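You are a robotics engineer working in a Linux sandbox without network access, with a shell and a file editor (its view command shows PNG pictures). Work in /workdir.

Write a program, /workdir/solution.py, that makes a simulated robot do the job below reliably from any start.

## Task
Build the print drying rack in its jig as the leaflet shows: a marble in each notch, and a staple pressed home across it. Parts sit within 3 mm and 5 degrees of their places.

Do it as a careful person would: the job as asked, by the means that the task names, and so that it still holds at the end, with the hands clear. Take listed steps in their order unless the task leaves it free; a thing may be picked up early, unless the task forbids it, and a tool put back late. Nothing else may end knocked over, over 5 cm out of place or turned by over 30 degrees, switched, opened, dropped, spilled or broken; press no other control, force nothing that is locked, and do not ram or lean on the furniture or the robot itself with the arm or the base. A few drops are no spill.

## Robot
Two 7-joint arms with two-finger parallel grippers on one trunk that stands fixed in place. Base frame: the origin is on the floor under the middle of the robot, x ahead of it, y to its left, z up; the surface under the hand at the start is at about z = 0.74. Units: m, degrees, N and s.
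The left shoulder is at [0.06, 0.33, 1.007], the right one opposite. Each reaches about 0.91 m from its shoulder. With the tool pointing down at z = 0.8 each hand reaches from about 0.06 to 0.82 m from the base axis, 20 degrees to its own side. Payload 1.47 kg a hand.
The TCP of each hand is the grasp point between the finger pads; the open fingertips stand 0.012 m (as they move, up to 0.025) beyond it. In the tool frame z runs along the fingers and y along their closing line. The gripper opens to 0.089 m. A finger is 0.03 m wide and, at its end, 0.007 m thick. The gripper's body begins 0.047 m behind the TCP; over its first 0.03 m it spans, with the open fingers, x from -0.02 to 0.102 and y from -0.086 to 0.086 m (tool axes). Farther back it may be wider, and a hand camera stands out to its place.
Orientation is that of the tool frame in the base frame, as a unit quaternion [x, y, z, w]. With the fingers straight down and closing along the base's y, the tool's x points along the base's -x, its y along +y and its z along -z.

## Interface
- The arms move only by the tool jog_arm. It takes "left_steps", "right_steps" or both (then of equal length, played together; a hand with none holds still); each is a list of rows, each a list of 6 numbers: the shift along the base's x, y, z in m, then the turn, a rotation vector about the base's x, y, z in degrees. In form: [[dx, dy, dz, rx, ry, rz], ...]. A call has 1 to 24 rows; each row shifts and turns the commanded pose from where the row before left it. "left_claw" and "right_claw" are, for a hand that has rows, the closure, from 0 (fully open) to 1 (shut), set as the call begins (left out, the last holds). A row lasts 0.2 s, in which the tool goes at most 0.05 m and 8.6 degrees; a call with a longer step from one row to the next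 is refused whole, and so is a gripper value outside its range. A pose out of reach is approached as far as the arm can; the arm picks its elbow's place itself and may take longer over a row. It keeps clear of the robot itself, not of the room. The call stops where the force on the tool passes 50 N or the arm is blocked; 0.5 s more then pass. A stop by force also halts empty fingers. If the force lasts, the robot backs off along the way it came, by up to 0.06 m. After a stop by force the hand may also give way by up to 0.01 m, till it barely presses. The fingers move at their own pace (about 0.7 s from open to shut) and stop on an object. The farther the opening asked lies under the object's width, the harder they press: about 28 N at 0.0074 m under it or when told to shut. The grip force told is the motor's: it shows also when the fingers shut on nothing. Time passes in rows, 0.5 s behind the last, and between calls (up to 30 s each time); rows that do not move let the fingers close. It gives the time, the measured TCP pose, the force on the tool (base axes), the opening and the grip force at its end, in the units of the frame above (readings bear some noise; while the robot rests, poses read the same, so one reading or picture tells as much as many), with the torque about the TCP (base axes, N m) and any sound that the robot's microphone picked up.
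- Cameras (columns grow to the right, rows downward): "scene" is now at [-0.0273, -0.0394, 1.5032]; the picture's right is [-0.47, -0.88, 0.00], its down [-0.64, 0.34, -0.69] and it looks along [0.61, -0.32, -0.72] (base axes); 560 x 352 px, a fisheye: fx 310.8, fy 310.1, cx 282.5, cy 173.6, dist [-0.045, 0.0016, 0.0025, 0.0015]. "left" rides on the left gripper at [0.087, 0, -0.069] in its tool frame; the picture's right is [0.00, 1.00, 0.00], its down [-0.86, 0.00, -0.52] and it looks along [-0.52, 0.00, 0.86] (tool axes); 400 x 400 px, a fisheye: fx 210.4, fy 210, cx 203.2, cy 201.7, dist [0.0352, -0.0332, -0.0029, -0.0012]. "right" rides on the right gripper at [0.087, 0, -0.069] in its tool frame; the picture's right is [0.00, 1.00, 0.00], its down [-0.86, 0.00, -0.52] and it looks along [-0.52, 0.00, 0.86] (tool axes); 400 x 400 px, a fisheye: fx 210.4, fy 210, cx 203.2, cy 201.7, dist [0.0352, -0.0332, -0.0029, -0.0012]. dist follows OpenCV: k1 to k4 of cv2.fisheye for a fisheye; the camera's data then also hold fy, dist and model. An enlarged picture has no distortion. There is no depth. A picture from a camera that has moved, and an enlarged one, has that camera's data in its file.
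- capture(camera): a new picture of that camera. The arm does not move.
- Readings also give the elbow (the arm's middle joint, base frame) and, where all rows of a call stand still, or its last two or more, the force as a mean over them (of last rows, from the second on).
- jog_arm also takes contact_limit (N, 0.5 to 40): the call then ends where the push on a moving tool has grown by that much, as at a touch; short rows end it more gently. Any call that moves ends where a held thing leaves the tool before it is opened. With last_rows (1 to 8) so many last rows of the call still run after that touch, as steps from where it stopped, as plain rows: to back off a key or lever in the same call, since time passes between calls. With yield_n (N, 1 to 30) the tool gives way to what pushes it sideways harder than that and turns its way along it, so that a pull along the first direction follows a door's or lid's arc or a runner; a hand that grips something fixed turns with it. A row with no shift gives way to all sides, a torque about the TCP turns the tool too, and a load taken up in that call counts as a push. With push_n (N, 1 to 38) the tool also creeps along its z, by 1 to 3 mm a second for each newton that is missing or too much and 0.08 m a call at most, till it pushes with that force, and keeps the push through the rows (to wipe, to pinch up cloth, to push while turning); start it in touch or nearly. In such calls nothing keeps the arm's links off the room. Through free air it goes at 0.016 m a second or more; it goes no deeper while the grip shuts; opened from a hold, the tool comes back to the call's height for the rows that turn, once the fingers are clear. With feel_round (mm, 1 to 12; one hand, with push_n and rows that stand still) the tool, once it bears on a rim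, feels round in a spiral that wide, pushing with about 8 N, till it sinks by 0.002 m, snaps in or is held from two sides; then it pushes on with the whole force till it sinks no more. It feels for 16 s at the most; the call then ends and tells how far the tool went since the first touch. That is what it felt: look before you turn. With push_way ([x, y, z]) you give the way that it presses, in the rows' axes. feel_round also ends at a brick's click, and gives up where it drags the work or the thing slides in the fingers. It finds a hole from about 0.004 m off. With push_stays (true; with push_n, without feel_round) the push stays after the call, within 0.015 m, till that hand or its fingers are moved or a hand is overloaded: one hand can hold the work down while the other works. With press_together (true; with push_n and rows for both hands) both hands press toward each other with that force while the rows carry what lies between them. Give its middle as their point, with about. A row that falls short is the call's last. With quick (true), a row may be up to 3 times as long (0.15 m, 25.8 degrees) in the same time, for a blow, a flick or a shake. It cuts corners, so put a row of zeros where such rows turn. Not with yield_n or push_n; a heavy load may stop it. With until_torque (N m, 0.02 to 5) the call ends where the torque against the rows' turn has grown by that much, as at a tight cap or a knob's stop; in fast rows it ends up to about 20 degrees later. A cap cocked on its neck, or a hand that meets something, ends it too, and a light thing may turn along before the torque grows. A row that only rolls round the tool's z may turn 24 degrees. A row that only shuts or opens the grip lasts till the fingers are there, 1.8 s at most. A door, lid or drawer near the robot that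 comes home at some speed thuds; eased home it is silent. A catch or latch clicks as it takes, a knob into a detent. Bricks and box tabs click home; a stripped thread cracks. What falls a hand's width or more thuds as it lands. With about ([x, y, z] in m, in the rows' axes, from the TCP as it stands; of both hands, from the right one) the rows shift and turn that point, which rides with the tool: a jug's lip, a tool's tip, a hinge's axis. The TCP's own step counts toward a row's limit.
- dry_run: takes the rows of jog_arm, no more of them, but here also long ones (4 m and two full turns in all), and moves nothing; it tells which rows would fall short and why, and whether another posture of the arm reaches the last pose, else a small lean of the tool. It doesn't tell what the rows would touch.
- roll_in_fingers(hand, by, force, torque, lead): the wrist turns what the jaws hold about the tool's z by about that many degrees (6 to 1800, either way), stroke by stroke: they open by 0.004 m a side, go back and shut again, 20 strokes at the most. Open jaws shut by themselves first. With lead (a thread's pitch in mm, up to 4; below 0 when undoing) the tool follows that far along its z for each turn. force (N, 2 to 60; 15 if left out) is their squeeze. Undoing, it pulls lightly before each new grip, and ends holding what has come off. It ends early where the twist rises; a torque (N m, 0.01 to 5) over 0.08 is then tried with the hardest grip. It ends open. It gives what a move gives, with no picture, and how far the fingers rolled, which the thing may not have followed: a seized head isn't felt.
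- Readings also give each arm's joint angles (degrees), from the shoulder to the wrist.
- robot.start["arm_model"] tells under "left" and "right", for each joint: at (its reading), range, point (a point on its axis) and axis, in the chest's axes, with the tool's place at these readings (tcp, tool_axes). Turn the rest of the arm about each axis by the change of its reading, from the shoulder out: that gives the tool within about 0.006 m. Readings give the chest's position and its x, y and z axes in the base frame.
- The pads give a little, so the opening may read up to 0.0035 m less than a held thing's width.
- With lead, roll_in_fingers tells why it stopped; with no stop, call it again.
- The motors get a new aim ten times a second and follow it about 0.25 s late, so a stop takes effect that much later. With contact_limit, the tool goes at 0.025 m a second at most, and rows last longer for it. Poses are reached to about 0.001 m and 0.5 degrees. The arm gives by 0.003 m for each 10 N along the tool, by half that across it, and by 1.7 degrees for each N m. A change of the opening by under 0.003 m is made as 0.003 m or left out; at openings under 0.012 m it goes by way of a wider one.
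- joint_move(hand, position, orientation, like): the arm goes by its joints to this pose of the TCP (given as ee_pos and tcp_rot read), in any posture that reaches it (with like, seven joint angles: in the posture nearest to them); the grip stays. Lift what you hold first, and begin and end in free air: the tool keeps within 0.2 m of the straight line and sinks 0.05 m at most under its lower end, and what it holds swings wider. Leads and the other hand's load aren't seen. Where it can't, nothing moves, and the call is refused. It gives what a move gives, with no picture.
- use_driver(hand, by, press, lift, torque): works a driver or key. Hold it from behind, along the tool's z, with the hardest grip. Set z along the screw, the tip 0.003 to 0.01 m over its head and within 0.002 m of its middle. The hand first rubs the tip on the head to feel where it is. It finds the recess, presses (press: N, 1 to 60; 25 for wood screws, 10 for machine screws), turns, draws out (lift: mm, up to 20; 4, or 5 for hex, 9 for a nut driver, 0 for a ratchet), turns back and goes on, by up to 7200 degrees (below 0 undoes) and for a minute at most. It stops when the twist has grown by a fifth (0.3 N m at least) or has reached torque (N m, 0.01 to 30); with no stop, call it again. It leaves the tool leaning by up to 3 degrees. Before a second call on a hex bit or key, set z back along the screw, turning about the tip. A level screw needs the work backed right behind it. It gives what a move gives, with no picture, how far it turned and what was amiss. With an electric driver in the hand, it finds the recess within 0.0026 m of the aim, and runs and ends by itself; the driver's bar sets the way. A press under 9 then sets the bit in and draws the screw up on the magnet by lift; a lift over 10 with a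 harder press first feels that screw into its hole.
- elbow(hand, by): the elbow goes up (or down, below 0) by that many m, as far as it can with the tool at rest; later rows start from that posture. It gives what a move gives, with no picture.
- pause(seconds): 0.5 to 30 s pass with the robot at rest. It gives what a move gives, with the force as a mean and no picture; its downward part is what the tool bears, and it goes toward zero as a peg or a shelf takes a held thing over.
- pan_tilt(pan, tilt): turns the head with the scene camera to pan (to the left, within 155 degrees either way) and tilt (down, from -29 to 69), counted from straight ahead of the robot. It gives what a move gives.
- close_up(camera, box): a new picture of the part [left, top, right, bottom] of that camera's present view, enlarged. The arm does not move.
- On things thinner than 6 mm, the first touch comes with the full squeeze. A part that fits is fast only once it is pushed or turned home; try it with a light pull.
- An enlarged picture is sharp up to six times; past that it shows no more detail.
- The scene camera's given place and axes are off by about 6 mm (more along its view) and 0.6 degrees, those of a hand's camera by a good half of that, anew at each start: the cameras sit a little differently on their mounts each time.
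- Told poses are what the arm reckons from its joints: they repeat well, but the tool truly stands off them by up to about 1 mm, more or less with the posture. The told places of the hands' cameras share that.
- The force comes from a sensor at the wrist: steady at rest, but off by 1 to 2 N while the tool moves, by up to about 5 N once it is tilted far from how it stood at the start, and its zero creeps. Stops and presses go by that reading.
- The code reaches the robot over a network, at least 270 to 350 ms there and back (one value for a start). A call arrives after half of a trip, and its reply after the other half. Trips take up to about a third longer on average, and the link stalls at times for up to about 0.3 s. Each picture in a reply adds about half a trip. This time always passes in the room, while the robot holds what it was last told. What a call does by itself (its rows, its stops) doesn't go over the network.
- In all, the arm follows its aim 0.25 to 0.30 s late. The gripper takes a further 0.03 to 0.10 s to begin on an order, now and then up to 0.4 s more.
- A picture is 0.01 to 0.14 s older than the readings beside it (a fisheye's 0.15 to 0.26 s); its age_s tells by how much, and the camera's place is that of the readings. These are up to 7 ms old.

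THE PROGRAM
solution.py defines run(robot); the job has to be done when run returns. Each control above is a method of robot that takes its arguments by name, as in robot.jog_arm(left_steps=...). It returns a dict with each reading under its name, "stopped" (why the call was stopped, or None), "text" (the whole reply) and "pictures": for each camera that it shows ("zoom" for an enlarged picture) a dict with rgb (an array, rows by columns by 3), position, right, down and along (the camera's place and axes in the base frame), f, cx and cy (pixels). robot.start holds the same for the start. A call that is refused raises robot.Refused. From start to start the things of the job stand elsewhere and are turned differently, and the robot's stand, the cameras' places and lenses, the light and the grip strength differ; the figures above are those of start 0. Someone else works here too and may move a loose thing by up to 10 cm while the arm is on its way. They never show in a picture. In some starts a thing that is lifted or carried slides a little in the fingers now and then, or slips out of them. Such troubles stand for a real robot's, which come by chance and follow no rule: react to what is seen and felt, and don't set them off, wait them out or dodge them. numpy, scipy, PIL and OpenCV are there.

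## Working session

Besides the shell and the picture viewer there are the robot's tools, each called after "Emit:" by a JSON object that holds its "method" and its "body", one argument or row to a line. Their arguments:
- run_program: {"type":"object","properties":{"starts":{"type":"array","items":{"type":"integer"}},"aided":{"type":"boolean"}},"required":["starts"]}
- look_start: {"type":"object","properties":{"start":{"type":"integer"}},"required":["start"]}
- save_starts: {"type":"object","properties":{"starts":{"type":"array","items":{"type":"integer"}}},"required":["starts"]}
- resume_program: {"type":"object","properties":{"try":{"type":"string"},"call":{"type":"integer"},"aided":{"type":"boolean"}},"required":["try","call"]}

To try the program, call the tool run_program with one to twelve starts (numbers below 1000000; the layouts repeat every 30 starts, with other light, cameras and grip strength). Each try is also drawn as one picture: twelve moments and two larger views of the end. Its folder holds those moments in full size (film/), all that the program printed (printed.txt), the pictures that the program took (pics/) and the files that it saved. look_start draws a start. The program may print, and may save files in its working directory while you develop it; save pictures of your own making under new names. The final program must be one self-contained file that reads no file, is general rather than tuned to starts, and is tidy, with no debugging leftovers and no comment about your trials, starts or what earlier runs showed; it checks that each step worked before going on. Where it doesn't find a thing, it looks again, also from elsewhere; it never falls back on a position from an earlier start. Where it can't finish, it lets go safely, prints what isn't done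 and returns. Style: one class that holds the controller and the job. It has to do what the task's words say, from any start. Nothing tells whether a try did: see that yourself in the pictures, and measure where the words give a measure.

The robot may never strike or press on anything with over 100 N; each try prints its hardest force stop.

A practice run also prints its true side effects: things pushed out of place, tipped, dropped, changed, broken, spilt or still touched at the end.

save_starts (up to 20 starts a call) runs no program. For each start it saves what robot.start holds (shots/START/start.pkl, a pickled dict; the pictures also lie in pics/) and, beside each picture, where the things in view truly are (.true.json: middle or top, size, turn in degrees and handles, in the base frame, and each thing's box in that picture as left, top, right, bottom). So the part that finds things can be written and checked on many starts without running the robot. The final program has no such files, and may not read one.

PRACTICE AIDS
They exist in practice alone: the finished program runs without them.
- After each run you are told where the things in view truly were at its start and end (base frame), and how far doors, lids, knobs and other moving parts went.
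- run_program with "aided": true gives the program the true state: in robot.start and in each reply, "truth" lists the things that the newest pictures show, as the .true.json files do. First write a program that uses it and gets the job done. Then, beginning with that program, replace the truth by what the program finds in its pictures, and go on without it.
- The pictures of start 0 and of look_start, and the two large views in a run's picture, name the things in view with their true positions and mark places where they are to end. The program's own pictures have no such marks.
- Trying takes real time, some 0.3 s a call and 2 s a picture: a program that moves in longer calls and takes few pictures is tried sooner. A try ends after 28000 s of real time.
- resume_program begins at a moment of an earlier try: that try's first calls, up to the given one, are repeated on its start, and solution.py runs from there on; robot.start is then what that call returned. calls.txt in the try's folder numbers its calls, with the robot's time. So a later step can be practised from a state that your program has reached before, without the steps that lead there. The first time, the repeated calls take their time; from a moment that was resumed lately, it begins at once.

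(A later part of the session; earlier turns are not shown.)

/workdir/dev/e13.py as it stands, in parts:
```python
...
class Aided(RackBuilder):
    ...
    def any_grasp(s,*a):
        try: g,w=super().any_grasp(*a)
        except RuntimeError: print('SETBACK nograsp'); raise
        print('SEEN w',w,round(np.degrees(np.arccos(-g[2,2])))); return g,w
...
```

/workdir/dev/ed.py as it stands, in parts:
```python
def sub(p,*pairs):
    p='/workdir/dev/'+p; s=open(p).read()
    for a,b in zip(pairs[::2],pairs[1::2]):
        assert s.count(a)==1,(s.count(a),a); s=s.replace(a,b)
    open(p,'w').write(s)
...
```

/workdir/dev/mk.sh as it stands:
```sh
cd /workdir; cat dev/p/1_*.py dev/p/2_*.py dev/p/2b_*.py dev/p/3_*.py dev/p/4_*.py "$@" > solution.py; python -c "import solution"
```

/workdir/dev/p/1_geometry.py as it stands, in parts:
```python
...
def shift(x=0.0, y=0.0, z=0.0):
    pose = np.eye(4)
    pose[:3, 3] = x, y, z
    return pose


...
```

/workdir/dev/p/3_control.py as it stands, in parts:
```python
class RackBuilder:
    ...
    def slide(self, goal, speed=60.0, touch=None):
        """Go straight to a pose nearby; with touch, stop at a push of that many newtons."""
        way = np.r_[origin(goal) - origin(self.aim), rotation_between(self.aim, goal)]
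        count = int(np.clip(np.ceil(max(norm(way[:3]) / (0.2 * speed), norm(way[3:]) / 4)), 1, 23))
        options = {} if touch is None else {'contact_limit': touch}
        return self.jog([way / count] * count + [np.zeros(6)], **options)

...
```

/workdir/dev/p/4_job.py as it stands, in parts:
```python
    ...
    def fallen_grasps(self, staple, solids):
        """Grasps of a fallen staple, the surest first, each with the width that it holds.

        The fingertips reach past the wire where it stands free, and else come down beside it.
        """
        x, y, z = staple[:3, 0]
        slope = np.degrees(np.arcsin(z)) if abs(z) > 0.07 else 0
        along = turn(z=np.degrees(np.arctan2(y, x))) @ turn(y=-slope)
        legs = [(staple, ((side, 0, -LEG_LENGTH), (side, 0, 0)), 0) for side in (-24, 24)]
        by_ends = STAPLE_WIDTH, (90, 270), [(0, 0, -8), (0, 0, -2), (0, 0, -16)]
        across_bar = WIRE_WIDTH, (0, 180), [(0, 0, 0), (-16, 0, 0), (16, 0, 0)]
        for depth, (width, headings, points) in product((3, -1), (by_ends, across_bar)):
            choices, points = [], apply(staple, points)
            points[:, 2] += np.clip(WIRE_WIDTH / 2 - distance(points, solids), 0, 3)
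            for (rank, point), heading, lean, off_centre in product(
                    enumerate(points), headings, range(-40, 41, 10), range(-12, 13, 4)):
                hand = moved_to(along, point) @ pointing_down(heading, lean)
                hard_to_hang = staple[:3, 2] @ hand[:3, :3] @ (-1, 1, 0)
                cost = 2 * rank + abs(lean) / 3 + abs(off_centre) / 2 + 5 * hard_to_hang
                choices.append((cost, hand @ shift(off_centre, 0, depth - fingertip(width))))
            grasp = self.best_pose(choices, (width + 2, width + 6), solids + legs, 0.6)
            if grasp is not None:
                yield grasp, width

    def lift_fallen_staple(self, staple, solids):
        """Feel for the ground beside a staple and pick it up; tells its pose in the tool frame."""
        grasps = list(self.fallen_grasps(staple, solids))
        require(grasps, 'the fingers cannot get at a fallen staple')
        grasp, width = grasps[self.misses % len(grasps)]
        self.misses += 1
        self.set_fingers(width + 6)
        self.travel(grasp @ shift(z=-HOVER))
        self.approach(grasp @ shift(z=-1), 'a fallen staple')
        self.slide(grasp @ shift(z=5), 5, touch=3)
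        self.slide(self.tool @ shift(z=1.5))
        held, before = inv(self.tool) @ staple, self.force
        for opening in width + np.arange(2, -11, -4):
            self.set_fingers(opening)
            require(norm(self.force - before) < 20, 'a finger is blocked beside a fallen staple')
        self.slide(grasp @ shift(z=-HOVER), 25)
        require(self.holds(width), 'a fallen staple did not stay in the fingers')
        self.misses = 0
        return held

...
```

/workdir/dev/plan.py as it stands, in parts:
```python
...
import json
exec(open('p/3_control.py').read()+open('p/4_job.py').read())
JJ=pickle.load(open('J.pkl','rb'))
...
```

```bash
cd /workdir/dev; cat p/1_geometry.py; cat e13.py; cat rec.py; cat ed.py; cat dl.sh
```

```text
"""Build the print drying rack: the rail into its jig, three marbles, three staples.

Lengths are in millimetres and angles in degrees; poses are 4 x 4 matrices. The frames of
the jig and of the rail have x along the rail, y away from the notches' mouths and z up.
The jig's origin lies on the table, the rail's in the middle of its top.
"""
from functools import lru_cache
from itertools import islice, product

import cv2
import numpy as np
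from numpy.linalg import inv, norm
from scipy.optimize import least_squares
from scipy.spatial.transform import Rotation

# The station, in the jig's frame. A box is its lowest and its highest corner.
TABLE = 740.0
TABLE_TOP = ((-900, -900, -30), (900, 900, 0))
PLATE_TOP = 9.0
PLATE = ((-145, -48, 0), (145, 48, PLATE_TOP))
FENCES = (((96.5, 28.5, 0), (120.5, 40.5, 21)), ((96.5, -40.5, 0), (120.5, -28.5, 21)),
          ((120.5, -40.5, 0), (134.5, 40.5, 21)))
SCREWS = np.array([(x, y, PLATE_TOP) for x in (-80, 80) for y in (-39.3, 39.3)])
WALL = ((293, -900, -900), (900, 900, 900))
STAPLE_BLOCK = ((-33, -70, 0), (33, 70, 18))
DIMPLE_BLOCK = ((-20, -70, 0), (20, 70, 14))
BLOCK_PLACES = (-45, 0, 45)
OPEN_GROUND = (0, -120, 90)
LEAFLET = ((-212, -2, -30), (212, 60, 305))
LEAFLET_LEAN = 28

# The parts.
RAIL_WIDTH, RAIL_HEIGHT = 56.0, 26.0
RAIL = ((-120, -28, -RAIL_HEIGHT), (120, 28, 0))
RAIL_PIECES = (((-120, -28, -RAIL_HEIGHT), (120, 28, -22)), ((-120, 14, -22), (120, 28, 0)),
               *(((left, -28, -22), (right, 28, 0))
                 for left, right in ((-120, -91), (-64, -15), (12, 61), (88, 120))))
NOTCHES = (76, 0, -76)
NOTCH_OUTLINE = np.array([(-15, -28), (-2.3, -28), (16.8, 14), (-15, 14)])
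HOLE_LINE = -3.0
MARBLE_RADIUS = 10.0
MARBLE_PLACE = (-3.0, 1.0, -12.0)  # from midway between the holes of its notch
STAPLE_WIDTH, LEG_LENGTH, WIRE_WIDTH = 51.0, 19.5, 3.0
STOCK_HEIGHT = 25.5  # of the bar of a staple that stands in its block
HANG_ANGLE = 48  # at most, of the legs of a staple that hangs across the dimple block

# The arm.
TRAVEL_HEIGHT = TABLE + 95
ELBOW_SWIVEL = 22
SEED_POSTURES = ((-90, -30, 80, 120, 30, 60, 0), (-90, -30, 80, 140, 110, 40, 0))
JOINT_MARGIN = 6
HOVER = 60.0
FULL_PRESS = 40.0  # newtons
LEFT_HAND_REST = (380, 270, 1060)
# Where the hand's camera sees the whole station: a place in the jig's frame, heading and lean.
OVERVIEWS = (((10, 10, 250), 285, 10), ((10, -20, 230), 285, 3), ((10, -50, 210), 285, -5),
             ((40, -40, 210), 0, 10), ((-40, -40, 210), 180, 10), ((0, -60, 210), 90, 10),
             ((0, -130, 190), 270, 10))

# Searching and trying.
CROWD = 60  # poses that a search for an outline keeps
ATTEMPTS, SETBACKS = 20, 7  # allowed for each step


def require(condition, trouble):
    if not condition:
        raise RuntimeError(trouble)


# ---------------------------------------------------------------- geometry

def shift(x=0.0, y=0.0, z=0.0):
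    pose = np.eye(4)
    pose[:3, 3] = x, y, z
    return pose


def turn(x=0.0, y=0.0, z=0.0):
    """The pose that turns by a rotation vector."""
    pose = np.eye(4)
    pose[:3, :3] = cv2.Rodrigues(np.radians([x, y, z]))[0]
    return pose


def apply(pose, points):
    return np.asarray(points, float) @ pose[:3, :3].T + pose[:3, 3]


def origin(pose):
    return pose[:3, 3].copy()


def moved_to(pose, point):
    return shift(*(point - origin(pose))) @ pose


def raised_to(pose, height):
    return shift(z=max(0.0, height - pose[2, 3])) @ pose


def rotation_between(first, second):
    """The rotation vector, in base axes, that turns the first pose into the second."""
    return Rotation.from_matrix(second[:3, :3] @ first[:3, :3].T).as_rotvec(degrees=True)


def unit(vector):
    return vector / norm(vector, axis=-1, keepdims=True)


def pointing_down(heading, lean=0.0):
    """The tool with its camera toward heading, and its fingers swung that way by lean."""
    return turn(z=heading) @ turn(x=180) @ turn(y=lean)


def distance(points, solids):
    """Each point's distance from the nearest solid: a pose, a box and a rounding radius."""
    nearest = np.full(np.shape(points)[:-1], np.inf)
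    for pose, (low, high), rounding in solids:
        local = apply(inv(pose), points)
        beyond = np.maximum(low - local, local - high)
        gap = norm(np.maximum(beyond, 0), axis=-1) + np.minimum(beyond.max(axis=-1), 0)
        nearest = np.minimum(nearest, gap - rounding)
    return nearest


def known(solids):
    return [solid for solid in solids if solid[0] is not None]


def box_points(box, step):
    """Points spread over the faces of a box."""
    low, high = np.array(box, float)
    axes = [np.linspace(a, b, int(np.ceil((b - a) / step)) + 1) for a, b in zip(low, high)]
    points = np.array(list(product(*axes)))
    return points[((points == low) | (points == high)).any(axis=1)]


# ---------------------------------------------------------------- hand and arm

def fingertip(width):
    """How far the fingertips stand beyond the TCP; they swing on links 55 mm long."""
    return np.sqrt(55.0 ** 2 - (width / 2 - 8.9) ** 2) - 30.0


STAPLE_IN_HAND = shift(z=fingertip(STAPLE_WIDTH) - 7) @ inv(pointing_down(270))


@lru_cache(maxsize=None)
def hand_points(width):
    """The outside of the gripper at an opening, in the tool frame."""
    pad, tip = width / 2, fingertip(width)
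    half = np.vstack([box_points(box, step) for box, step in (
        (((-15, pad, tip - 12), (15, pad + 7, tip)), 4),
        (((-15, pad, tip - 40), (15, pad + 7, tip - 17)), 8),
        (((-9, pad + 7, tip - 40), (9, pad + 15, tip - 11)), 8),
        (((-15, pad, tip - 55), (15, pad + 22, tip - 38)), 15),
        (((-15, pad, tip - 75), (15, pad + 38, tip - 52)), 20),
        (((-20, 0, -80), (20, 58 + 0.7 * pad, -47)), 25),
        (((-40, 0, -160), (40, 52, -80)), 40),
        (((-60, 0, -125), (-40, 20, -83)), 25),
        (((62, 0, -110), (108, 24, -47)), 25),
        (((-50, 0, -200), (50, 50, -150)), 50))])
    return np.vstack([half, half * (1, -1, 1)])


def arm_model(start):
    """The right arm's joints as the robot describes them."""
    told = start['arm_model']['right']
    tool = shift(*(1000 * np.array(told['tcp'])))
    tool[:3, :3] = np.transpose(told['tool_axes'])
    chest = shift(*(1000 * np.array(start['chest position'])))
    chest[:3, :3] = np.transpose(start['chest axes'])
    return {'chest': chest, 'tool': tool, 'point': 1000 * np.array(told['point']),
            'axis': unit(np.array(told['axis'])), 'at': np.array(told['at']),
            'range': np.array(told['range'])}


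def forward_kinematics(model, joints):
    """The tool's pose, and a point on each joint's axis with that axis."""
    chain, points, axes = model['chest'], [], []
    for point, axis, angle in zip(model['point'], model['axis'], joints - model['at']):
        points.append(apply(chain, point))
        axes.append(chain[:3, :3] @ axis)
        link = turn(*(axis * angle))
        link[:3, 3] = point - link[:3, :3] @ point
        chain = chain @ link
    return chain @ model['tool'], points, axes


def arm_gaps(points, axes, solids):
    """How far the housings of the elbow and the wrist stay from the solids."""
    centres = [points[3] - 80 * axes[3], points[4] - 55 * axes[5], points[4],
               points[6] - 95 * axes[6]]
    return distance(centres, solids) - (60, 50, 50, 48)


def elbow_swivel(points):
    """How far the elbow leans to the left of the line from the shoulder to the wrist."""
    reach = unit(points[4] - points[0])
    left = unit(np.array([-reach[1], reach[0], 0]))
    elbow = points[3] - points[0]
    return np.degrees(np.arctan2(elbow @ left, elbow @ np.cross(reach, left)))


def inverse_kinematics(model, pose, solids):
    """Joint angles for a pose that keep the arm off the solids, or None."""
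    def misfit(joints, limited):
        tool, points, axes = forward_kinematics(model, joints)
        return np.r_[3 * (origin(tool) - origin(pose)), 400 * (tool - pose)[:3, :3].ravel(),
                     2 * (joints - np.clip(joints, low, high))[:limited],
                     0.05 * (elbow_swivel(points) - ELBOW_SWIVEL),
                     0.2 * np.minimum(arm_gaps(points, axes, solids) - 25, 0)]

    low, high = model['range'].T + [[JOINT_MARGIN], [-JOINT_MARGIN]]
    for joints in np.array(SEED_POSTURES, float):
        joints[6] = -rotation_between(forward_kinematics(model, joints)[0], pose)[2]
        joints = least_squares(misfit, joints, args=(6,), method='lm', ftol=1e-3, max_nfev=300).x
        if joints[1] > 0:  # of the shoulder's two mirrored postures, always take the same
            joints[:3] = joints[0] + 180, -joints[1], joints[2] + 180
        joints = (joints + 180) % 360 - 180
        fit = least_squares(misfit, joints, args=(7,), method='lm', ftol=1e-3, max_nfev=300)
        _, points, axes = forward_kinematics(model, fit.x)
        reached = np.abs(fit.fun[:19]).max() < 2 and -5 < elbow_swivel(points) < 55
        cramped = fit.x[3] > 160 and fit.x[4] > 90
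        if reached and not cramped and arm_gaps(points, axes, solids).min() > 8:
            return fit.x
    return None




SAMPLES=[]; USE_TRUTH=False; ROUNDS=5
class Aided(RackBuilder):
    rounds=0
    def see_staple(s,guess,*a):
        n=len(s.robot.log); st=super().see_staple(guess,*a); L=s.robot.log[n:]
        if len(L)<2: return st
        T=s.robot.things('staple'); bar=L[-1]['fits'][0][2]
        x=min(T,key=lambda t:norm(t[0]-origin(bar))) if T else None
        views=[s.view_of(e['pic']) for e in L]; true=None
        if x is not None and norm(x[0]-origin(bar))<14:
            true=min((bar@turn(x=t) for t in range(-178,180,2)),key=lambda p:norm(apply(p,(0,0,-8.6))-x[0])+abs(np.degrees(np.arccos(p[2,2]))-x[2])/3)
            if USE_TRUTH:
                for az in (45,225,135):
                    pose=s.best_pose([(abs(y)/20,guess@pointing_down(az+y)@shift(-20,0,-80)) for y in (0,-10,10)],(70,),s.obstacles(),8)
                    if pose is not None: s.travel(pose); views.append(s.look_at(origin(guess),60))
        SAMPLES.append(dict(views=views,guess=guess,bar=bar,true=true,x=x,est=st,known=s.stocked+s.fitted,solids=s.supports()))
        pickle.dump(SAMPLES[:30],open('S.pkl','wb'))
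        print('SEEN',None if true is None else (apply(inv(s.jig),x[0]).round(),x[2]),'err',None if st is None else 'FALSE' if true is None else (np.degrees(np.arccos(min(1,st[:3,2]@true[:3,2]))).round(),norm(apply(st,(0,0,-8.6))-x[0]).round(1)))
        return true if USE_TRUTH and true is not None and distance(origin(true),s.staples())>2 else st
    def any_grasp(s,*a):
        try: g,w=super().any_grasp(*a)
        except RuntimeError: print('SETBACK nograsp'); raise
        print('SEEN w',w,round(np.degrees(np.arccos(-g[2,2])))); return g,w
    def fit_staple(s,notch):
        s.robot.log[:]=s.robot.log[-1:]
        if s.rounds==0: s.rounds=1; s.stocked.pop(0)
        return super().fit_staple(notch)
    def insert_staple(s,holes,held):
        if s.rounds>=ROUNDS or s.rounds>2*len(s.fitted)+1: return super().insert_staple(holes,held)
        s.rounds+=1; rng=np.random.default_rng(int(abs(s.tool[0,3])*1000)); k=rng.integers(1,5)
        if k==0: s.hang_staple(held,s.walls()+s.supports()+s.staples()); print('DROP hang'); return
        p=apply(s.staple_block,(0,-45+45*len(s.fitted),58))+rng.uniform(-6,6,3) if k<3 else apply(s.jig,(rng.uniform(-190,60),rng.uniform(-70,5),85))
        s.travel(moved_to(s.jig,p)@pointing_down(270+rng.uniform(-15,15),rng.uniform(-12,12))@turn(x=rng.uniform(-6,6))); s.set_fingers(62); s.rise(30); s.set_fingers(35); print('DROP',k)
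ATTEMPTS,SETBACKS=24,7


# ======== practice harness (not part of the program) ========
import pickle, sys, traceback
np.set_printoptions(precision=1, suppress=True, linewidth=200)
class Rec:
    def __init__(s, robot):
        s.r = robot; s.start = dict(robot.start)
        if 'dist' not in s.start.get('pictures', {}).get('right', {}) or 'right_ee_pos' not in s.start:
            s.start.update(robot.jog_arm(right_steps=[[0] * 6])); s.start['pictures'] = robot.capture(camera='right')['pictures']
        pass; s.Refused = robot.Refused; s.log = []; s.calls = []
        s.state = {k: v for k, v in s.start.items() if k not in ('pictures', 'text', 'truth')}
        s.truth = robot.start.get('truth'); s.n = 0; s.b = None
    def things(s, w):
        T = s.truth or []
        T = T if isinstance(T, list) else T['things']
        return [(np.array(t['centre']) * 1e3, t['yaw'], t['tilt']) for t in T if w in t['name']]
    def __getattr__(s, name):
        f = getattr(s.r, name)
        def call(**k):
            who = '>'.join(x.name for x in traceback.extract_stack() if x.name in dir(RackBuilder) + dir(type(s.b)) and x.name not in ('send', 'jog', 'build', 'persist'))
            try: r = f(**k)
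            except s.r.Refused as e:
                print('REFUSED', who, e); raise
            s.n += 1
            s.state.update({k: v for k, v in r.items() if k not in ('pictures', 'text', 'truth')})
            if r.get('truth') is not None: s.truth = r['truth']
            extra = [l for l in r['text'].split('\n') if l.startswith('heard')]
            s.calls.append(dict(n=s.n, name=name, who=who, args=k, state=dict(s.state), truth=r.get('truth')))
            if r.get('pictures'):
                p = r['pictures'].get('zoom') or r['pictures'][k['camera']]
                s.log.append(dict(name=who, n=s.n, cam=k['camera'], pic=p, state=dict(s.state), truth=r.get('truth'),
                                  vars={a: np.copy(getattr(s.b, a)) for a in ('mount_error', 'jig', 'rail', 'leaflet', 'staple_block', 'dimple_block', 'marbles', 'camera')}))
                print(f'#{s.n} pic{len(s.log) - 1}', who)
            else:
                print(f'#{s.n} t{r["t"]}', who, np.array(r['right_ee_pos']) * 1e3, 'F', np.array(r['right_wrist_force']), 'w', round(r['right_width'] * 1e3, 1), r['right_grip_force'],
                      ('STOP ' + r['stopped'][:110]) if r['stopped'] else '', *extra)
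            return r
        return call
_fit, _req = fit_outline, require
def fit_outline(views, outline, guess, slack, crowd=1):
    p, m = _fit(views, outline, guess, slack, crowd); d = inv(guess) @ p
    who = [x.name for x in traceback.extract_stack() if x.name[0] != '<'][-2]
    print('  FIT', who, len(outline), round(float(m), 2), origin(d), rotation_between(np.eye(4), d), 'at', origin(p))
    if REC.log: REC.log[-1].setdefault('fits', []).append((who, outline, p, m))
    return p, m
def require(c, t):
    if not c: print('SETBACK', t)
    _req(c, t)
def run(robot):
    global REC
    REC = r = Rec(robot); out = sys.stdout; sys.stdout = open('log.txt', 'w')
    try:
        r.b = globals().get('Aided', RackBuilder)(r); r.b.build()
    except Exception:
        print(traceback.format_exc())
    finally:
        sys.stdout.close(); sys.stdout = out
        L = open('log.txt').read().split('\n'); print(r.n, r.state['t'], *[l[8:] for l in L if l.startswith(('SETBACK', 'Stopped')) or 'Error' in l][-1:], sep=';')
        pickle.dump(r.log, open('out.pkl', 'wb')); pickle.dump(r.calls, open('calls.pkl', 'wb'))
def sub(p,*pairs):
    p='/workdir/dev/'+p; s=open(p).read()
    for a,b in zip(pairs[::2],pairs[1::2]):
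        assert s.count(a)==1,(s.count(a),a); s=s.replace(a,b)
    open(p,'w').write(s)
def fn(p,name,new):
    """replace a def by name"""
    import re
    p='/workdir/dev/'+p; s=open(p).read()
    m=re.search(r'^( *)def %s\(.*?\n(?=\n+ {0,%d}\S|\n*\Z)'%(name,4 if '\n    def %s('%name in '\n'+s else 0),s,re.S|re.M); assert m,name
    open(p,'w').write(s[:m.start()]+new.strip('\n')+'\n'+s[m.end():])
for d in /workdir/runs/$1_start${2:-*}; do echo -n "== ${d##*start} "; grep -h "^DROP\|^SEEN\|SETBACK\|REFUSED\|stroke>slide.*STOP\|snap\|Error" $d/log.txt | sed 's/array//g; s/np.float64//g; s/  */ /g; s/.*stroke>slide.*/stroke/; s/.*heard.*snap.*/snap/; s/REFUSED.*/REFUSED/; s/[()]//g; s/SEEN //; s/SETBACK /!/; s/\.,/,/g; s/\. / /g; s/\.\]/]/g' | cut -c1-100 | tr '\n' ';' ; echo; done
```

```bash
cd /workdir/dev; cat p/2_vision.py p/2b_outlines.py
```

```text
# ---------------------------------------------------------------- pictures

def told_pose(picture):
    """The camera's pose as the robot tells it."""
    pose = shift(*(1000 * np.array(picture['position'])))
    axes = np.column_stack([picture['right'], picture['down'], picture['along']])
    pose[:3, :3] = Rotation.from_matrix(axes).as_matrix()
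    return pose


def through_lens(view, points):
    """The pixels of points that are given in the camera's frame."""
    x, y, z = np.moveaxis(points, -1, 0)
    scale = 1 / np.maximum(z, 1)
    if 'dist' in view:
        off_axis = np.hypot(x, y) + 1e-6
        angle = np.arctan2(off_axis, z)
        scale = angle * np.polyval(np.float32([*view['dist'][::-1], 1]), angle ** 2) / off_axis
    return np.stack([x * scale * view['f'] + view['cx'],
                     y * scale * view.get('fy', view['f']) + view['cy']], axis=-1)


def project(view, points):
    return through_lens(view, apply(inv(view['pose']), points))


def in_picture(view, points):
    pixels = project(view, points)
    return ((pixels >= 0) & (pixels <= np.array(view['rgb'].shape[1::-1]) - 1)).all(axis=-1)


def seen_on(view, points, plane):
    """Where the camera's rays through the points meet the xy plane of a pose."""
    eye, normal = origin(view['pose']), plane[:3, 2]
    rays = np.asarray(points) - eye
    return eye + rays * np.expand_dims((origin(plane) - eye) @ normal / (rays @ normal), -1)


def facing(view, point):
    """A frame at a point with its z along the camera's ray."""
    pose = shift(*point)
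    ray = unit(point - origin(view['pose']))
    right = unit(np.cross(view['pose'][:3, 1], ray))
    pose[:3, :3] = np.column_stack([right, np.cross(ray, right), ray])
    return pose


def blurred(image, pixels):
    return cv2.GaussianBlur(image.astype(np.float32), (0, 0), pixels)


def flatten(view, plane, reach, step):
    """The picture drawn onto the xy plane of a pose, out to reach on either side."""
    columns, rows = (np.arange(-n, n + 1) * step for n in np.round(np.divide(reach, step)))
    x, y = np.meshgrid(columns, rows)
    pixels = project(view, apply(plane, np.dstack([x, y, 0 * x]))).astype(np.float32)
    middle = pixels[len(rows) // 2:, len(columns) // 2:]
    blur = max(0.6, 0.4 * norm(middle[1, 1] - middle[0, 0]))
    smooth = blurred(view['rgb'], blur)
    return cv2.remap(smooth, pixels, None, cv2.INTER_CUBIC, borderMode=cv2.BORDER_REPLICATE)


def log_colours(image):
    return np.log(np.maximum(image, 0).astype(np.float32) + 8)


def looks(image):
    """Warmth, greenness and brightness: channels in which a cast is only an offset."""
    red, green, blue = cv2.split(log_colours(image))
    return cv2.merge([red - blue, 2 * (green - 0.65 * red - 0.35 * blue), 0.6 * green])


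def paleness(image):
    """The blue channel, in which paper is far brighter than wood or the mat."""
    return image[..., 2].astype(np.float32)


def sketch(reach, patches):
    """A drawing of a thing on the mat from above; a patch is a colour and an outline."""
    fine = 4
    half = np.round(np.divide(reach, MAP_STEP)).astype(int)
    image = np.full((*(2 * half[::-1] + 1) * fine, 3), MAT_COLOUR, np.uint8)
    for colour, outline in patches:
        pixels = (np.array(outline) / MAP_STEP + half + 0.5) * fine - 0.5
        cv2.fillPoly(image, [pixels.round().astype(np.int32)], colour)
    return cv2.resize(image, None, fx=1 / fine, fy=1 / fine, interpolation=cv2.INTER_AREA)


def footprint(box):
    (left, near, _), (right, far, _) = box
    return np.array([(left, near), (right, near), (right, far), (left, far)])


def from_middle(image, rows, columns):
    """Pixels as points counted from the middle of an image."""
    return np.column_stack([columns - image.shape[1] // 2, rows - len(image) // 2, 0 * rows])


def find_sketch(view, drawing, plane, reach, yaws=(0,), channels=looks):
    """The pose within reach on a plane where the picture is most like a drawing, and how like."""
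    size = norm(reach) + norm(drawing.shape[:2]) * MAP_STEP / 2
    image, drawing = channels(flatten(view, plane, (size, size), MAP_STEP)), channels(drawing)
    centre, best = (len(image) // 2,) * 2, (plane, -1.0)
    for yaw in yaws:
        turned = cv2.warpAffine(image, cv2.getRotationMatrix2D(centre, float(yaw), 1),
                                image.shape[:2], borderMode=cv2.BORDER_REPLICATE)
        likeness = cv2.matchTemplate(turned, drawing, cv2.TM_CCOEFF_NORMED)
        rows, columns = np.nonzero(likeness > max(best[1], 0.2))
        places = apply(turn(z=yaw), MAP_STEP * from_middle(likeness, rows, columns))
        scores = likeness[rows, columns] * (np.abs(places[:, :2]) <= reach).all(axis=1)
        if scores.max(initial=-1) > best[1]:
            best = plane @ shift(*places[scores.argmax()]) @ turn(z=yaw), scores.max()
    return best


def spots(image, plane, step, least):
    """The points of a plane where a flattened image has peaks above least, the highest first."""
    size = int(20 / step) | 1
    rows, columns = np.nonzero((image == cv2.dilate(image, np.ones((size, size)))) & (image > least))
    return apply(plane, step * from_middle(image, rows, columns)[np.argsort(-image[rows, columns])])


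def blue_spots(view, plane, reach):
    """Where on a plane the picture shows something blue of a marble's size."""
    red, green, blue = cv2.split(log_colours(flatten(view, plane, reach, 1.0)))
    blueness = np.clip(np.minimum(blue - red, 2.5 * (blue - green)), 0, 0.8)
    return spots(blurred(blueness, 5) - blurred(blueness, 14), plane, 1.0, 0.12)


def wires_in(view, point, staples):
    """The view with only what is thin, grey and bright left in it, less the given staples."""
    image = blurred(view['rgb'], 1)
    red, green, blue = cv2.split(image)
    greenness = np.maximum(green - np.maximum(red, blue), 0)
    grey = np.maximum(2 * image.min(axis=2) - image.max(axis=2) - 3 * greenness, 0) / image.mean()
    size = int(6 * view['f'] / norm(origin(view['pose']) - point)) | 1
    brush = cv2.getStructuringElement(cv2.MORPH_ELLIPSE, (size, size))
    wires = cv2.morphologyEx(grey, cv2.MORPH_TOPHAT, brush)
    for staple in staples:
        bar = project(view, apply(staple, [(-24, 0, 0), (24, 0, 0)]))
        cv2.polylines(wires, [bar.astype(np.int32)], False, 0, size)
    return dict(view, rgb=cv2.merge([0.15 * np.clip(wires, 0.15, 0.5)] * 3))


MAP_STEP = 2.0
MAT_COLOUR, WOOD, SHADED_WOOD = (70, 76, 73), (170, 130, 80), (55, 40, 25)
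GREEN, PAPER = (55, 88, 60), (210, 210, 200)
JIG_SKETCH = sketch((157, 60), [(WOOD, footprint(PLATE))]
                    + [(GREEN, side * footprint(fence)) for fence in FENCES for side in (-1, 1)])
RAIL_SKETCH = sketch((130, 38), [(WOOD, footprint(RAIL))]
                     + [(SHADED_WOOD, NOTCH_OUTLINE + (notch, 0)) for notch in NOTCHES])
LEAFLET_SKETCH = sketch((260, 16), [(PAPER, footprint(((-210, 0, 0), (210, 40, 0))))])


# ---------------------------------------------------------------- outlines

def edges(corners, radius=0.0, step=4.0):
    """A line through corners as an outline: rows of a point, a direction and a rounding radius."""
    rows = []
    for start, end in zip(np.array(corners[:-1], float), corners[1:]):
        count = int(np.ceil(norm(end - start) / step))
        rows += [np.r_[start + (end - start) * (i + 0.5) / count, unit(end - start), radius]
                 for i in range(count)]
    return np.array(rows)


def ring(centre, radius, count, rounding=0.0):
    """A level circle as an outline."""
    angles = np.linspace(0, 2 * np.pi, count, endpoint=False)
    outward = np.column_stack([np.cos(angles), np.sin(angles), np.zeros(count)])
    return np.column_stack([centre + radius * outward, np.cross(outward, (0, 0, 1)),
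                            np.full(count, rounding)])


def edge_field(view):
    """Each pixel's edge, as a vector at twice its angle whose length tells how sharp it is."""
    image = view['rgb'].astype(np.float32)
    detail = blurred(image, 0.8) - 0.8 * blurred(image, 2.5)
    along = cv2.Sobel(detail, -1, 0, 1) - 1j * cv2.Sobel(detail, -1, 1, 0)
    energy = (np.abs(along) ** 2).sum(axis=2)
    field = (along ** 2).sum(axis=2) / (blurred(energy, 3) + 3 * np.median(energy) + 0.01)
    field /= (np.abs(field) + 1e-3) ** 0.4
    return np.dstack([field.real, field.imag]).astype(np.float32)


def outline_pixels(view, outline, poses):
    """Where an outline lies in a picture at each of the poses, and which way it runs there."""
    local = (inv(view['pose']) @ poses)[:, :3].astype(np.float32)
    outline = outline.astype(np.float32)
    axes = local[:, :, :3].transpose(0, 2, 1)
    points, ways = outline[:, :3] @ axes + local[:, None, :, 3], outline[:, 3:6] @ axes
    if outline[:, 6].any():
        points += outline[:, 6:] * unit(np.cross(ways, points))
    pixels = through_lens(view, points)
    return pixels, through_lens(view, points + ways) - pixels


def agreement(view, field, outline, poses):
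    """How well each row of an outline lies on an edge of the picture, at each of the poses."""
    pixels, ways = outline_pixels(view, outline, poses)
    seen = cv2.remap(field, pixels, None, cv2.INTER_LINEAR).view(np.complex64)[..., 0]
    ways = ways.view(np.complex64)[..., 0] + 1e-6
    return (seen * ways.conj() / ways).real


def evolve(merit, tries, slack, random):
    """Differential evolution within plus and minus slack; the survivors, the best first."""
    merits = merit(tries)
    for _ in range(18):
        best = np.argsort(-merits)[:CROWD]
        tries, merits = tries[best], merits[best]
        leader, one, other = (tries[random.integers(n, size=CROWD)] for n in (CROWD // 4, CROWD, CROWD))
        rivals = tries + random.uniform(0.3, 1, (CROWD, 1)) * (leader - tries + one - other)
        rivals = np.clip(rivals, -slack, slack)
        theirs = merit(rivals)
        tries[theirs > merits] = rivals[theirs > merits]
        merits = np.maximum(merits, theirs)
    return tries[np.argsort(-merits)], merits.max()


def fit_outline(views, outline, guess, slack, searches=1):
    """The pose near a guess at which an outline agrees best with the pictures, and how well.

    slack bounds the shifts along and the turns about the guess's axes. Each search runs on
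    edges that are blurred at first and sharp at the end.
    """
    def poses(changes):
        moves = np.tile(np.eye(4), (len(changes), 1, 1))
        moves[:, :3, 3] = changes[:, :3]
        moves[:, :3, :3] = Rotation.from_euler('xyz', changes[:, 3:], degrees=True).as_matrix()
        return guess @ moves

    def merit(changes):
        placed = poses(changes)
        return np.mean([agreement(view, field, outline, placed).mean(axis=1)
                        for view, field in zip(views, fields)], axis=0)

    random, slack, fits = np.random.default_rng(0), np.array(slack, float), []
    sharp = [edge_field(view) for view in views]
    scales = [view['f'] / norm(origin(view['pose']) - origin(guess)) for view in views]
    lever = np.r_[1, 1, 1, np.radians([norm(np.cross(outline[:, :3], axis), axis=1).mean() + 1
                                       for axis in np.eye(3)])]
    widest = min((slack * lever).max() / 6, 3)
    for search in range(searches):
        changes = slack * random.triangular(-1, 0, 1, (15 * CROWD, 6))
        for blur in np.geomspace(widest / (1 + search % 3), 0.3 / max(scales), 4):
            fields = [blurred(field, blur * scale) for field, scale in zip(sharp, scales)]
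            jitter = random.normal(np.repeat(changes[:CROWD], 3, axis=0), blur / lever)
            changes = np.clip(np.vstack([changes[CROWD:], changes[:CROWD:6], jitter]), -slack, slack)
            changes, best = evolve(merit, changes, slack, random)
        fits.append((poses(changes)[0], best))
    return best_fit(fits)


def best_fit(fits):
    return max(fits, key=lambda fit: fit[1])


def solve_mount(finger_sights, tool, jig_sights, jig):
    """The camera's error on its mount and the jig's pose that make all the sights agree.

    The fingers' sights were taken with the tool at the given pose.
    """
    def poses(values):
        return shift(*values[:3]) @ turn(*values[3:6]), jig @ shift(*values[6:9]) @ turn(z=values[9])

    def misfit(values):
        mount_error, placed = poses(values)
        errors = [values[:9] / (30, 30, 30, 4, 4, 4, 300, 300, 5)]
        for frame, sights in ((tool, finger_sights), (placed, jig_sights)):
            for picture, points, pixels in sights:
                view = dict(picture, pose=told_pose(picture) @ mount_error)
                off = (project(view, apply(frame, points)) - pixels) / view['f']
                errors.append(200 * off.ravel() / np.sqrt(len(points)))
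        return np.concatenate(errors)

    return poses(least_squares(misfit, np.zeros(10)).x)


def rim(corners, height, step=8.0):
    return edges([(x, y, height) for x, y in [*corners, corners[0]]], step=step)


def finger_outline(width):
    """The edges of both fingers that the hand's camera sees, in the tool frame."""
    lines = (([(14.4, 7.4, -21), (14.4, 7.4, -1)], 2), ([(14.4, 7.4, -1), (14.4, 1.7, -1)], 0.8),
             ([(13.2, 1.7, -1.6), (13.2, -0.1, -1.6)], 0.9),
             ([(13.2, -0.1, -1.6), (-14.4, -0.1, -1.6), (-14.4, -0.1, -25)], 2),
             ([(8.4, 9, -12.6), (8.4, 13.4, -12.6)], 0.9), ([(8.4, 13.4, -12.6), (8.4, 13.4, -27)], 2))
    return np.vstack([edges(np.add(line, (0, width / 2, fingertip(width))) * (1, side, 1), step=step)
                      for line, step in lines for side in (-1, 1)])


def rail_outline():
    """The rail's top with its notches, eyelets and holes."""
    near = [(-120, -28), *np.vstack([NOTCH_OUTLINE[[0, 3, 2, 1]] + (x, 0) for x in sorted(NOTCHES)])]
    return np.vstack([rim([*near, (120, -28), (120, 28), (-120, 28)], 0)]
                     + [ring((x, 17, 0), 3.5, 12) for x in (-111, 111)]
                     + [HOLES_OUTLINE + (x, HOLE_LINE, 0, 0, 0, 0, 0) for x in NOTCHES])


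def staple_outline():
    """The staple with its origin in the middle of its bar and its legs down."""
    bend = [(22.5 + 1.5 * np.sin(a), 0, 1.5 * np.cos(a) - 1.5) for a in np.linspace(0, np.pi / 2, 7)]
    tip = (24, 0, -LEG_LENGTH)
    lines = (([(0, 0, 0), *bend], 4), ([bend[-1], tip], 1.5))
    half = np.vstack([edges(line, radius, step) for line, step in lines for radius in (-1.5, 1.5)]
                     + [ring(tip, 1.5, 24)])
    return np.vstack([half, half * (-1, 1, 1, -1, 1, 1, 1)])


STAPLE_OUTLINE = staple_outline()
STAPLE_TOP_OUTLINE = STAPLE_OUTLINE[STAPLE_OUTLINE[:, 2] > -7]
WIRE_CORNERS = ((-24, 0, -LEG_LENGTH), (-24, 0, 0), (24, 0, 0), (24, 0, -LEG_LENGTH))
WIRE_OUTLINE = np.vstack([edges(WIRE_CORNERS, radius, 2.5) for radius in (-1.5, 1.5)])
MARBLE_OUTLINE = ring((0, 0, 0), 0, 72, MARBLE_RADIUS)
HOLES_OUTLINE = np.vstack([ring((x, 0, 0), 1.95, 16) for x in (-24, 24)])
FENCE_RIM = np.array([(100, 40.4, 17), (134.4, 40.4, 17), (134.4, -40.4, 17), (100, -40.4, 17)])
JIG_OUTLINE = np.vstack([rim(footprint(PLATE), PLATE_TOP - 1, 6)] + [ring(at, 3.7, 12) for at in SCREWS]
                        + [edges(FENCE_RIM * (side, 1, 1), step=6) for side in (-1, 1)])
RAIL_OUTLINE = rail_outline()
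NOTCH_RIM = np.vstack([edges([(x, y - HOLE_LINE, 0) for x, y in NOTCH_OUTLINE[[0, 3, 2, 1]]], step=3),
                       HOLES_OUTLINE])
BAR_OUTLINE = np.vstack([edges([(-21, 0, 0), (21, 0, 0)], radius, 3) for radius in (-1.5, 1.5)])
DIMPLE_BLOCK_OUTLINE = np.vstack([rim(footprint(DIMPLE_BLOCK), 14, 4)]
                                 + [ring((0, y, 14), 6, 16) for y in BLOCK_PLACES])
STAPLE_BLOCK_OUTLINE = np.vstack([rim(footprint(STAPLE_BLOCK), 18, 4)]
                                 + [BAR_OUTLINE + (0, y, STOCK_HEIGHT, 0, 0, 0, 0) for y in BLOCK_PLACES])
LEAFLET_OUTLINE = edges(apply(turn(x=-LEAFLET_LEAN),
                              [(-210, 0, 150), (-210, 0, 0), (210, 0, 0), (210, 0, 150)]), step=6)


# ---------------------------------------------------------------- finding the parts

def sight(view, outline, frame, slack, least):
    """The view with an outline's points and their pixels, in a list that is empty if not seen."""
    pose, merit = fit_outline([view], outline, frame, slack, 12)
    points = outline[in_picture(view, apply(pose, outline[:, :3])), :3]
    return [(view, points, project(view, apply(pose, points)))] if merit > least else []


def find_leaflet(view, jig):
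    """The pose of the middle of the leaflet's foot, with z up the sheet, or None."""
    foot, likeness = find_sketch(view, LEAFLET_SKETCH, jig @ shift(y=150), (130, 120),
                                 range(-30, 31, 3), paleness)
    foot, merit = fit_outline([view], LEAFLET_OUTLINE, foot, (100, 15, 0, 0, 0, 5), 3)
    return foot @ turn(x=-LEAFLET_LEAN) if likeness > 0.4 and merit > 0.7 else None


def find_block(view, outline, guess):
    pose, merit = fit_outline([view], outline, guess, (35, 35, 0, 0, 0, 3), 3)
    return pose if merit > 0.65 else None


def find_rail(view, jig):
    """The rail's pose, or None. It may lie either way round, and tilted on something."""
    plane = jig @ shift(0, -50, RAIL_HEIGHT + 4)
    found, _ = find_sketch(view, RAIL_SKETCH, plane, (240, 200), range(0, 360, 6))
    fits = [fit_outline([view], RAIL_OUTLINE, guess @ turn(z=yaw), (20, 20, 20, 45, 10, 8), 6)
            for guess in (found, jig @ shift(z=PLATE_TOP + RAIL_HEIGHT + 4)) for yaw in (0, 180)]
    pose, merit = best_fit(fits)
    return pose if merit > 1.05 else None


def find_marble(view, point, reach):
    """The centre of a marble that the picture shows within reach of a point, or None."""
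    plane = facing(view, point)
    blue = blue_spots(view, plane, (reach + 20, reach + 20))
    guesses = [facing(view, guess) for guess in (point, *blue) if norm(guess - point) < reach]
    pose, merit = best_fit(fit_outline([view], MARBLE_OUTLINE, guess, (8, 8, depth, 0, 0, 0))
                           for guess in guesses for depth in (5, 25))
    is_blue = (norm(blue - seen_on(view, origin(pose), plane), axis=1) < 5).any()
    return origin(pose) if merit > (0.6 if is_blue else 0.85) else None


def on_leaflet(view, point, leaflet):
    """Whether what the picture shows toward a point is printed on the leaflet."""
    across, _, up = apply(inv(leaflet), seen_on(view, point, leaflet @ turn(x=90)))
    behind = apply(inv(leaflet), seen_on(view, point, shift(z=TABLE)))[1] > 0
    return behind and up > 0 and abs(across) < LEAFLET[1][0]


def way_to_place(view, holes):
    """The way from the marble in a notch to its place there, or None if the notch is empty."""
    place = holes @ shift(*MARBLE_PLACE)
    marble = find_marble(view, origin(place), 14)
    return None if marble is None else origin(place) - seen_on(view, marble, place)


def shows_bar(view, holes):
    """Whether a staple stands in the holes of a notch."""
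    return fit_outline([view], BAR_OUTLINE, holes @ shift(z=5), (0, 1.5, 4, 0, 0, 1.5))[1] > 0.8


def with_legs_settled(staple, table):
    """Legs that point down are seen end on: take them to hang as steeply as the table allows."""
    seen = np.degrees(np.arctan2(staple[2, 1], staple[2, 2]))
    steepest = np.degrees(np.arccos(np.clip((staple[2, 3] - table[2, 3]) / LEG_LENGTH, 0, 1)))
    hangs = abs(seen) < 45 and abs(staple[2, 0]) < 0.2
    return staple @ turn(x=np.sign(seen) * steepest - seen) if hangs else staple


def resting_place(view, marble, solids):
    """The place on the camera's ray through a marble at which it can rest on one of the solids."""
    places = []
    for solid in solids:
        pose, (_, high), _ = solid
        place = seen_on(view, marble, pose @ shift(z=high[2] + MARBLE_RADIUS))
        if distance(place, [solid]) < MARBLE_RADIUS + 0.2 and distance(place, solids) > MARBLE_RADIUS - 4:
            places.append(place)
    return min(places, key=lambda place: norm(place - marble), default=marble)
```

```bash
cd /workdir/dev; python - <<'E'
from ed import *
sub('p/4_job.py',
"        for depth, (width, headings, points) in product((3, -1), (by_ends, across_bar)):\n",
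"        for depth, (width, headings, points) in ((3, by_ends), (-1, by_ends), (3, across_bar)):\n",
"        self.slide(self.tool @ shift(z=1.5))\n", "",
"        for opening in width + np.arange(2, -11, -4):\n", "        for opening in (width + 2, width - 6):\n")
sub('e13.py',
"""    def any_grasp(s,*a):
        try: g,w=super().any_grasp(*a)
        except RuntimeError: print('SETBACK nograsp'); raise
        print('SEEN w',w,round(np.degrees(np.arccos(-g[2,2])))); return g,w
""",
"""    def fallen_grasps(s,*a):
        G=list(super().fallen_grasps(*a))
        print('SEEN w',s.misses,[(w,round(np.degrees(np.arccos(-g[2,2])))) for g,w in G]); return G
""")
E
bash mk.sh dev/e13.py dev/rec.py
```

```text
(no output)
```

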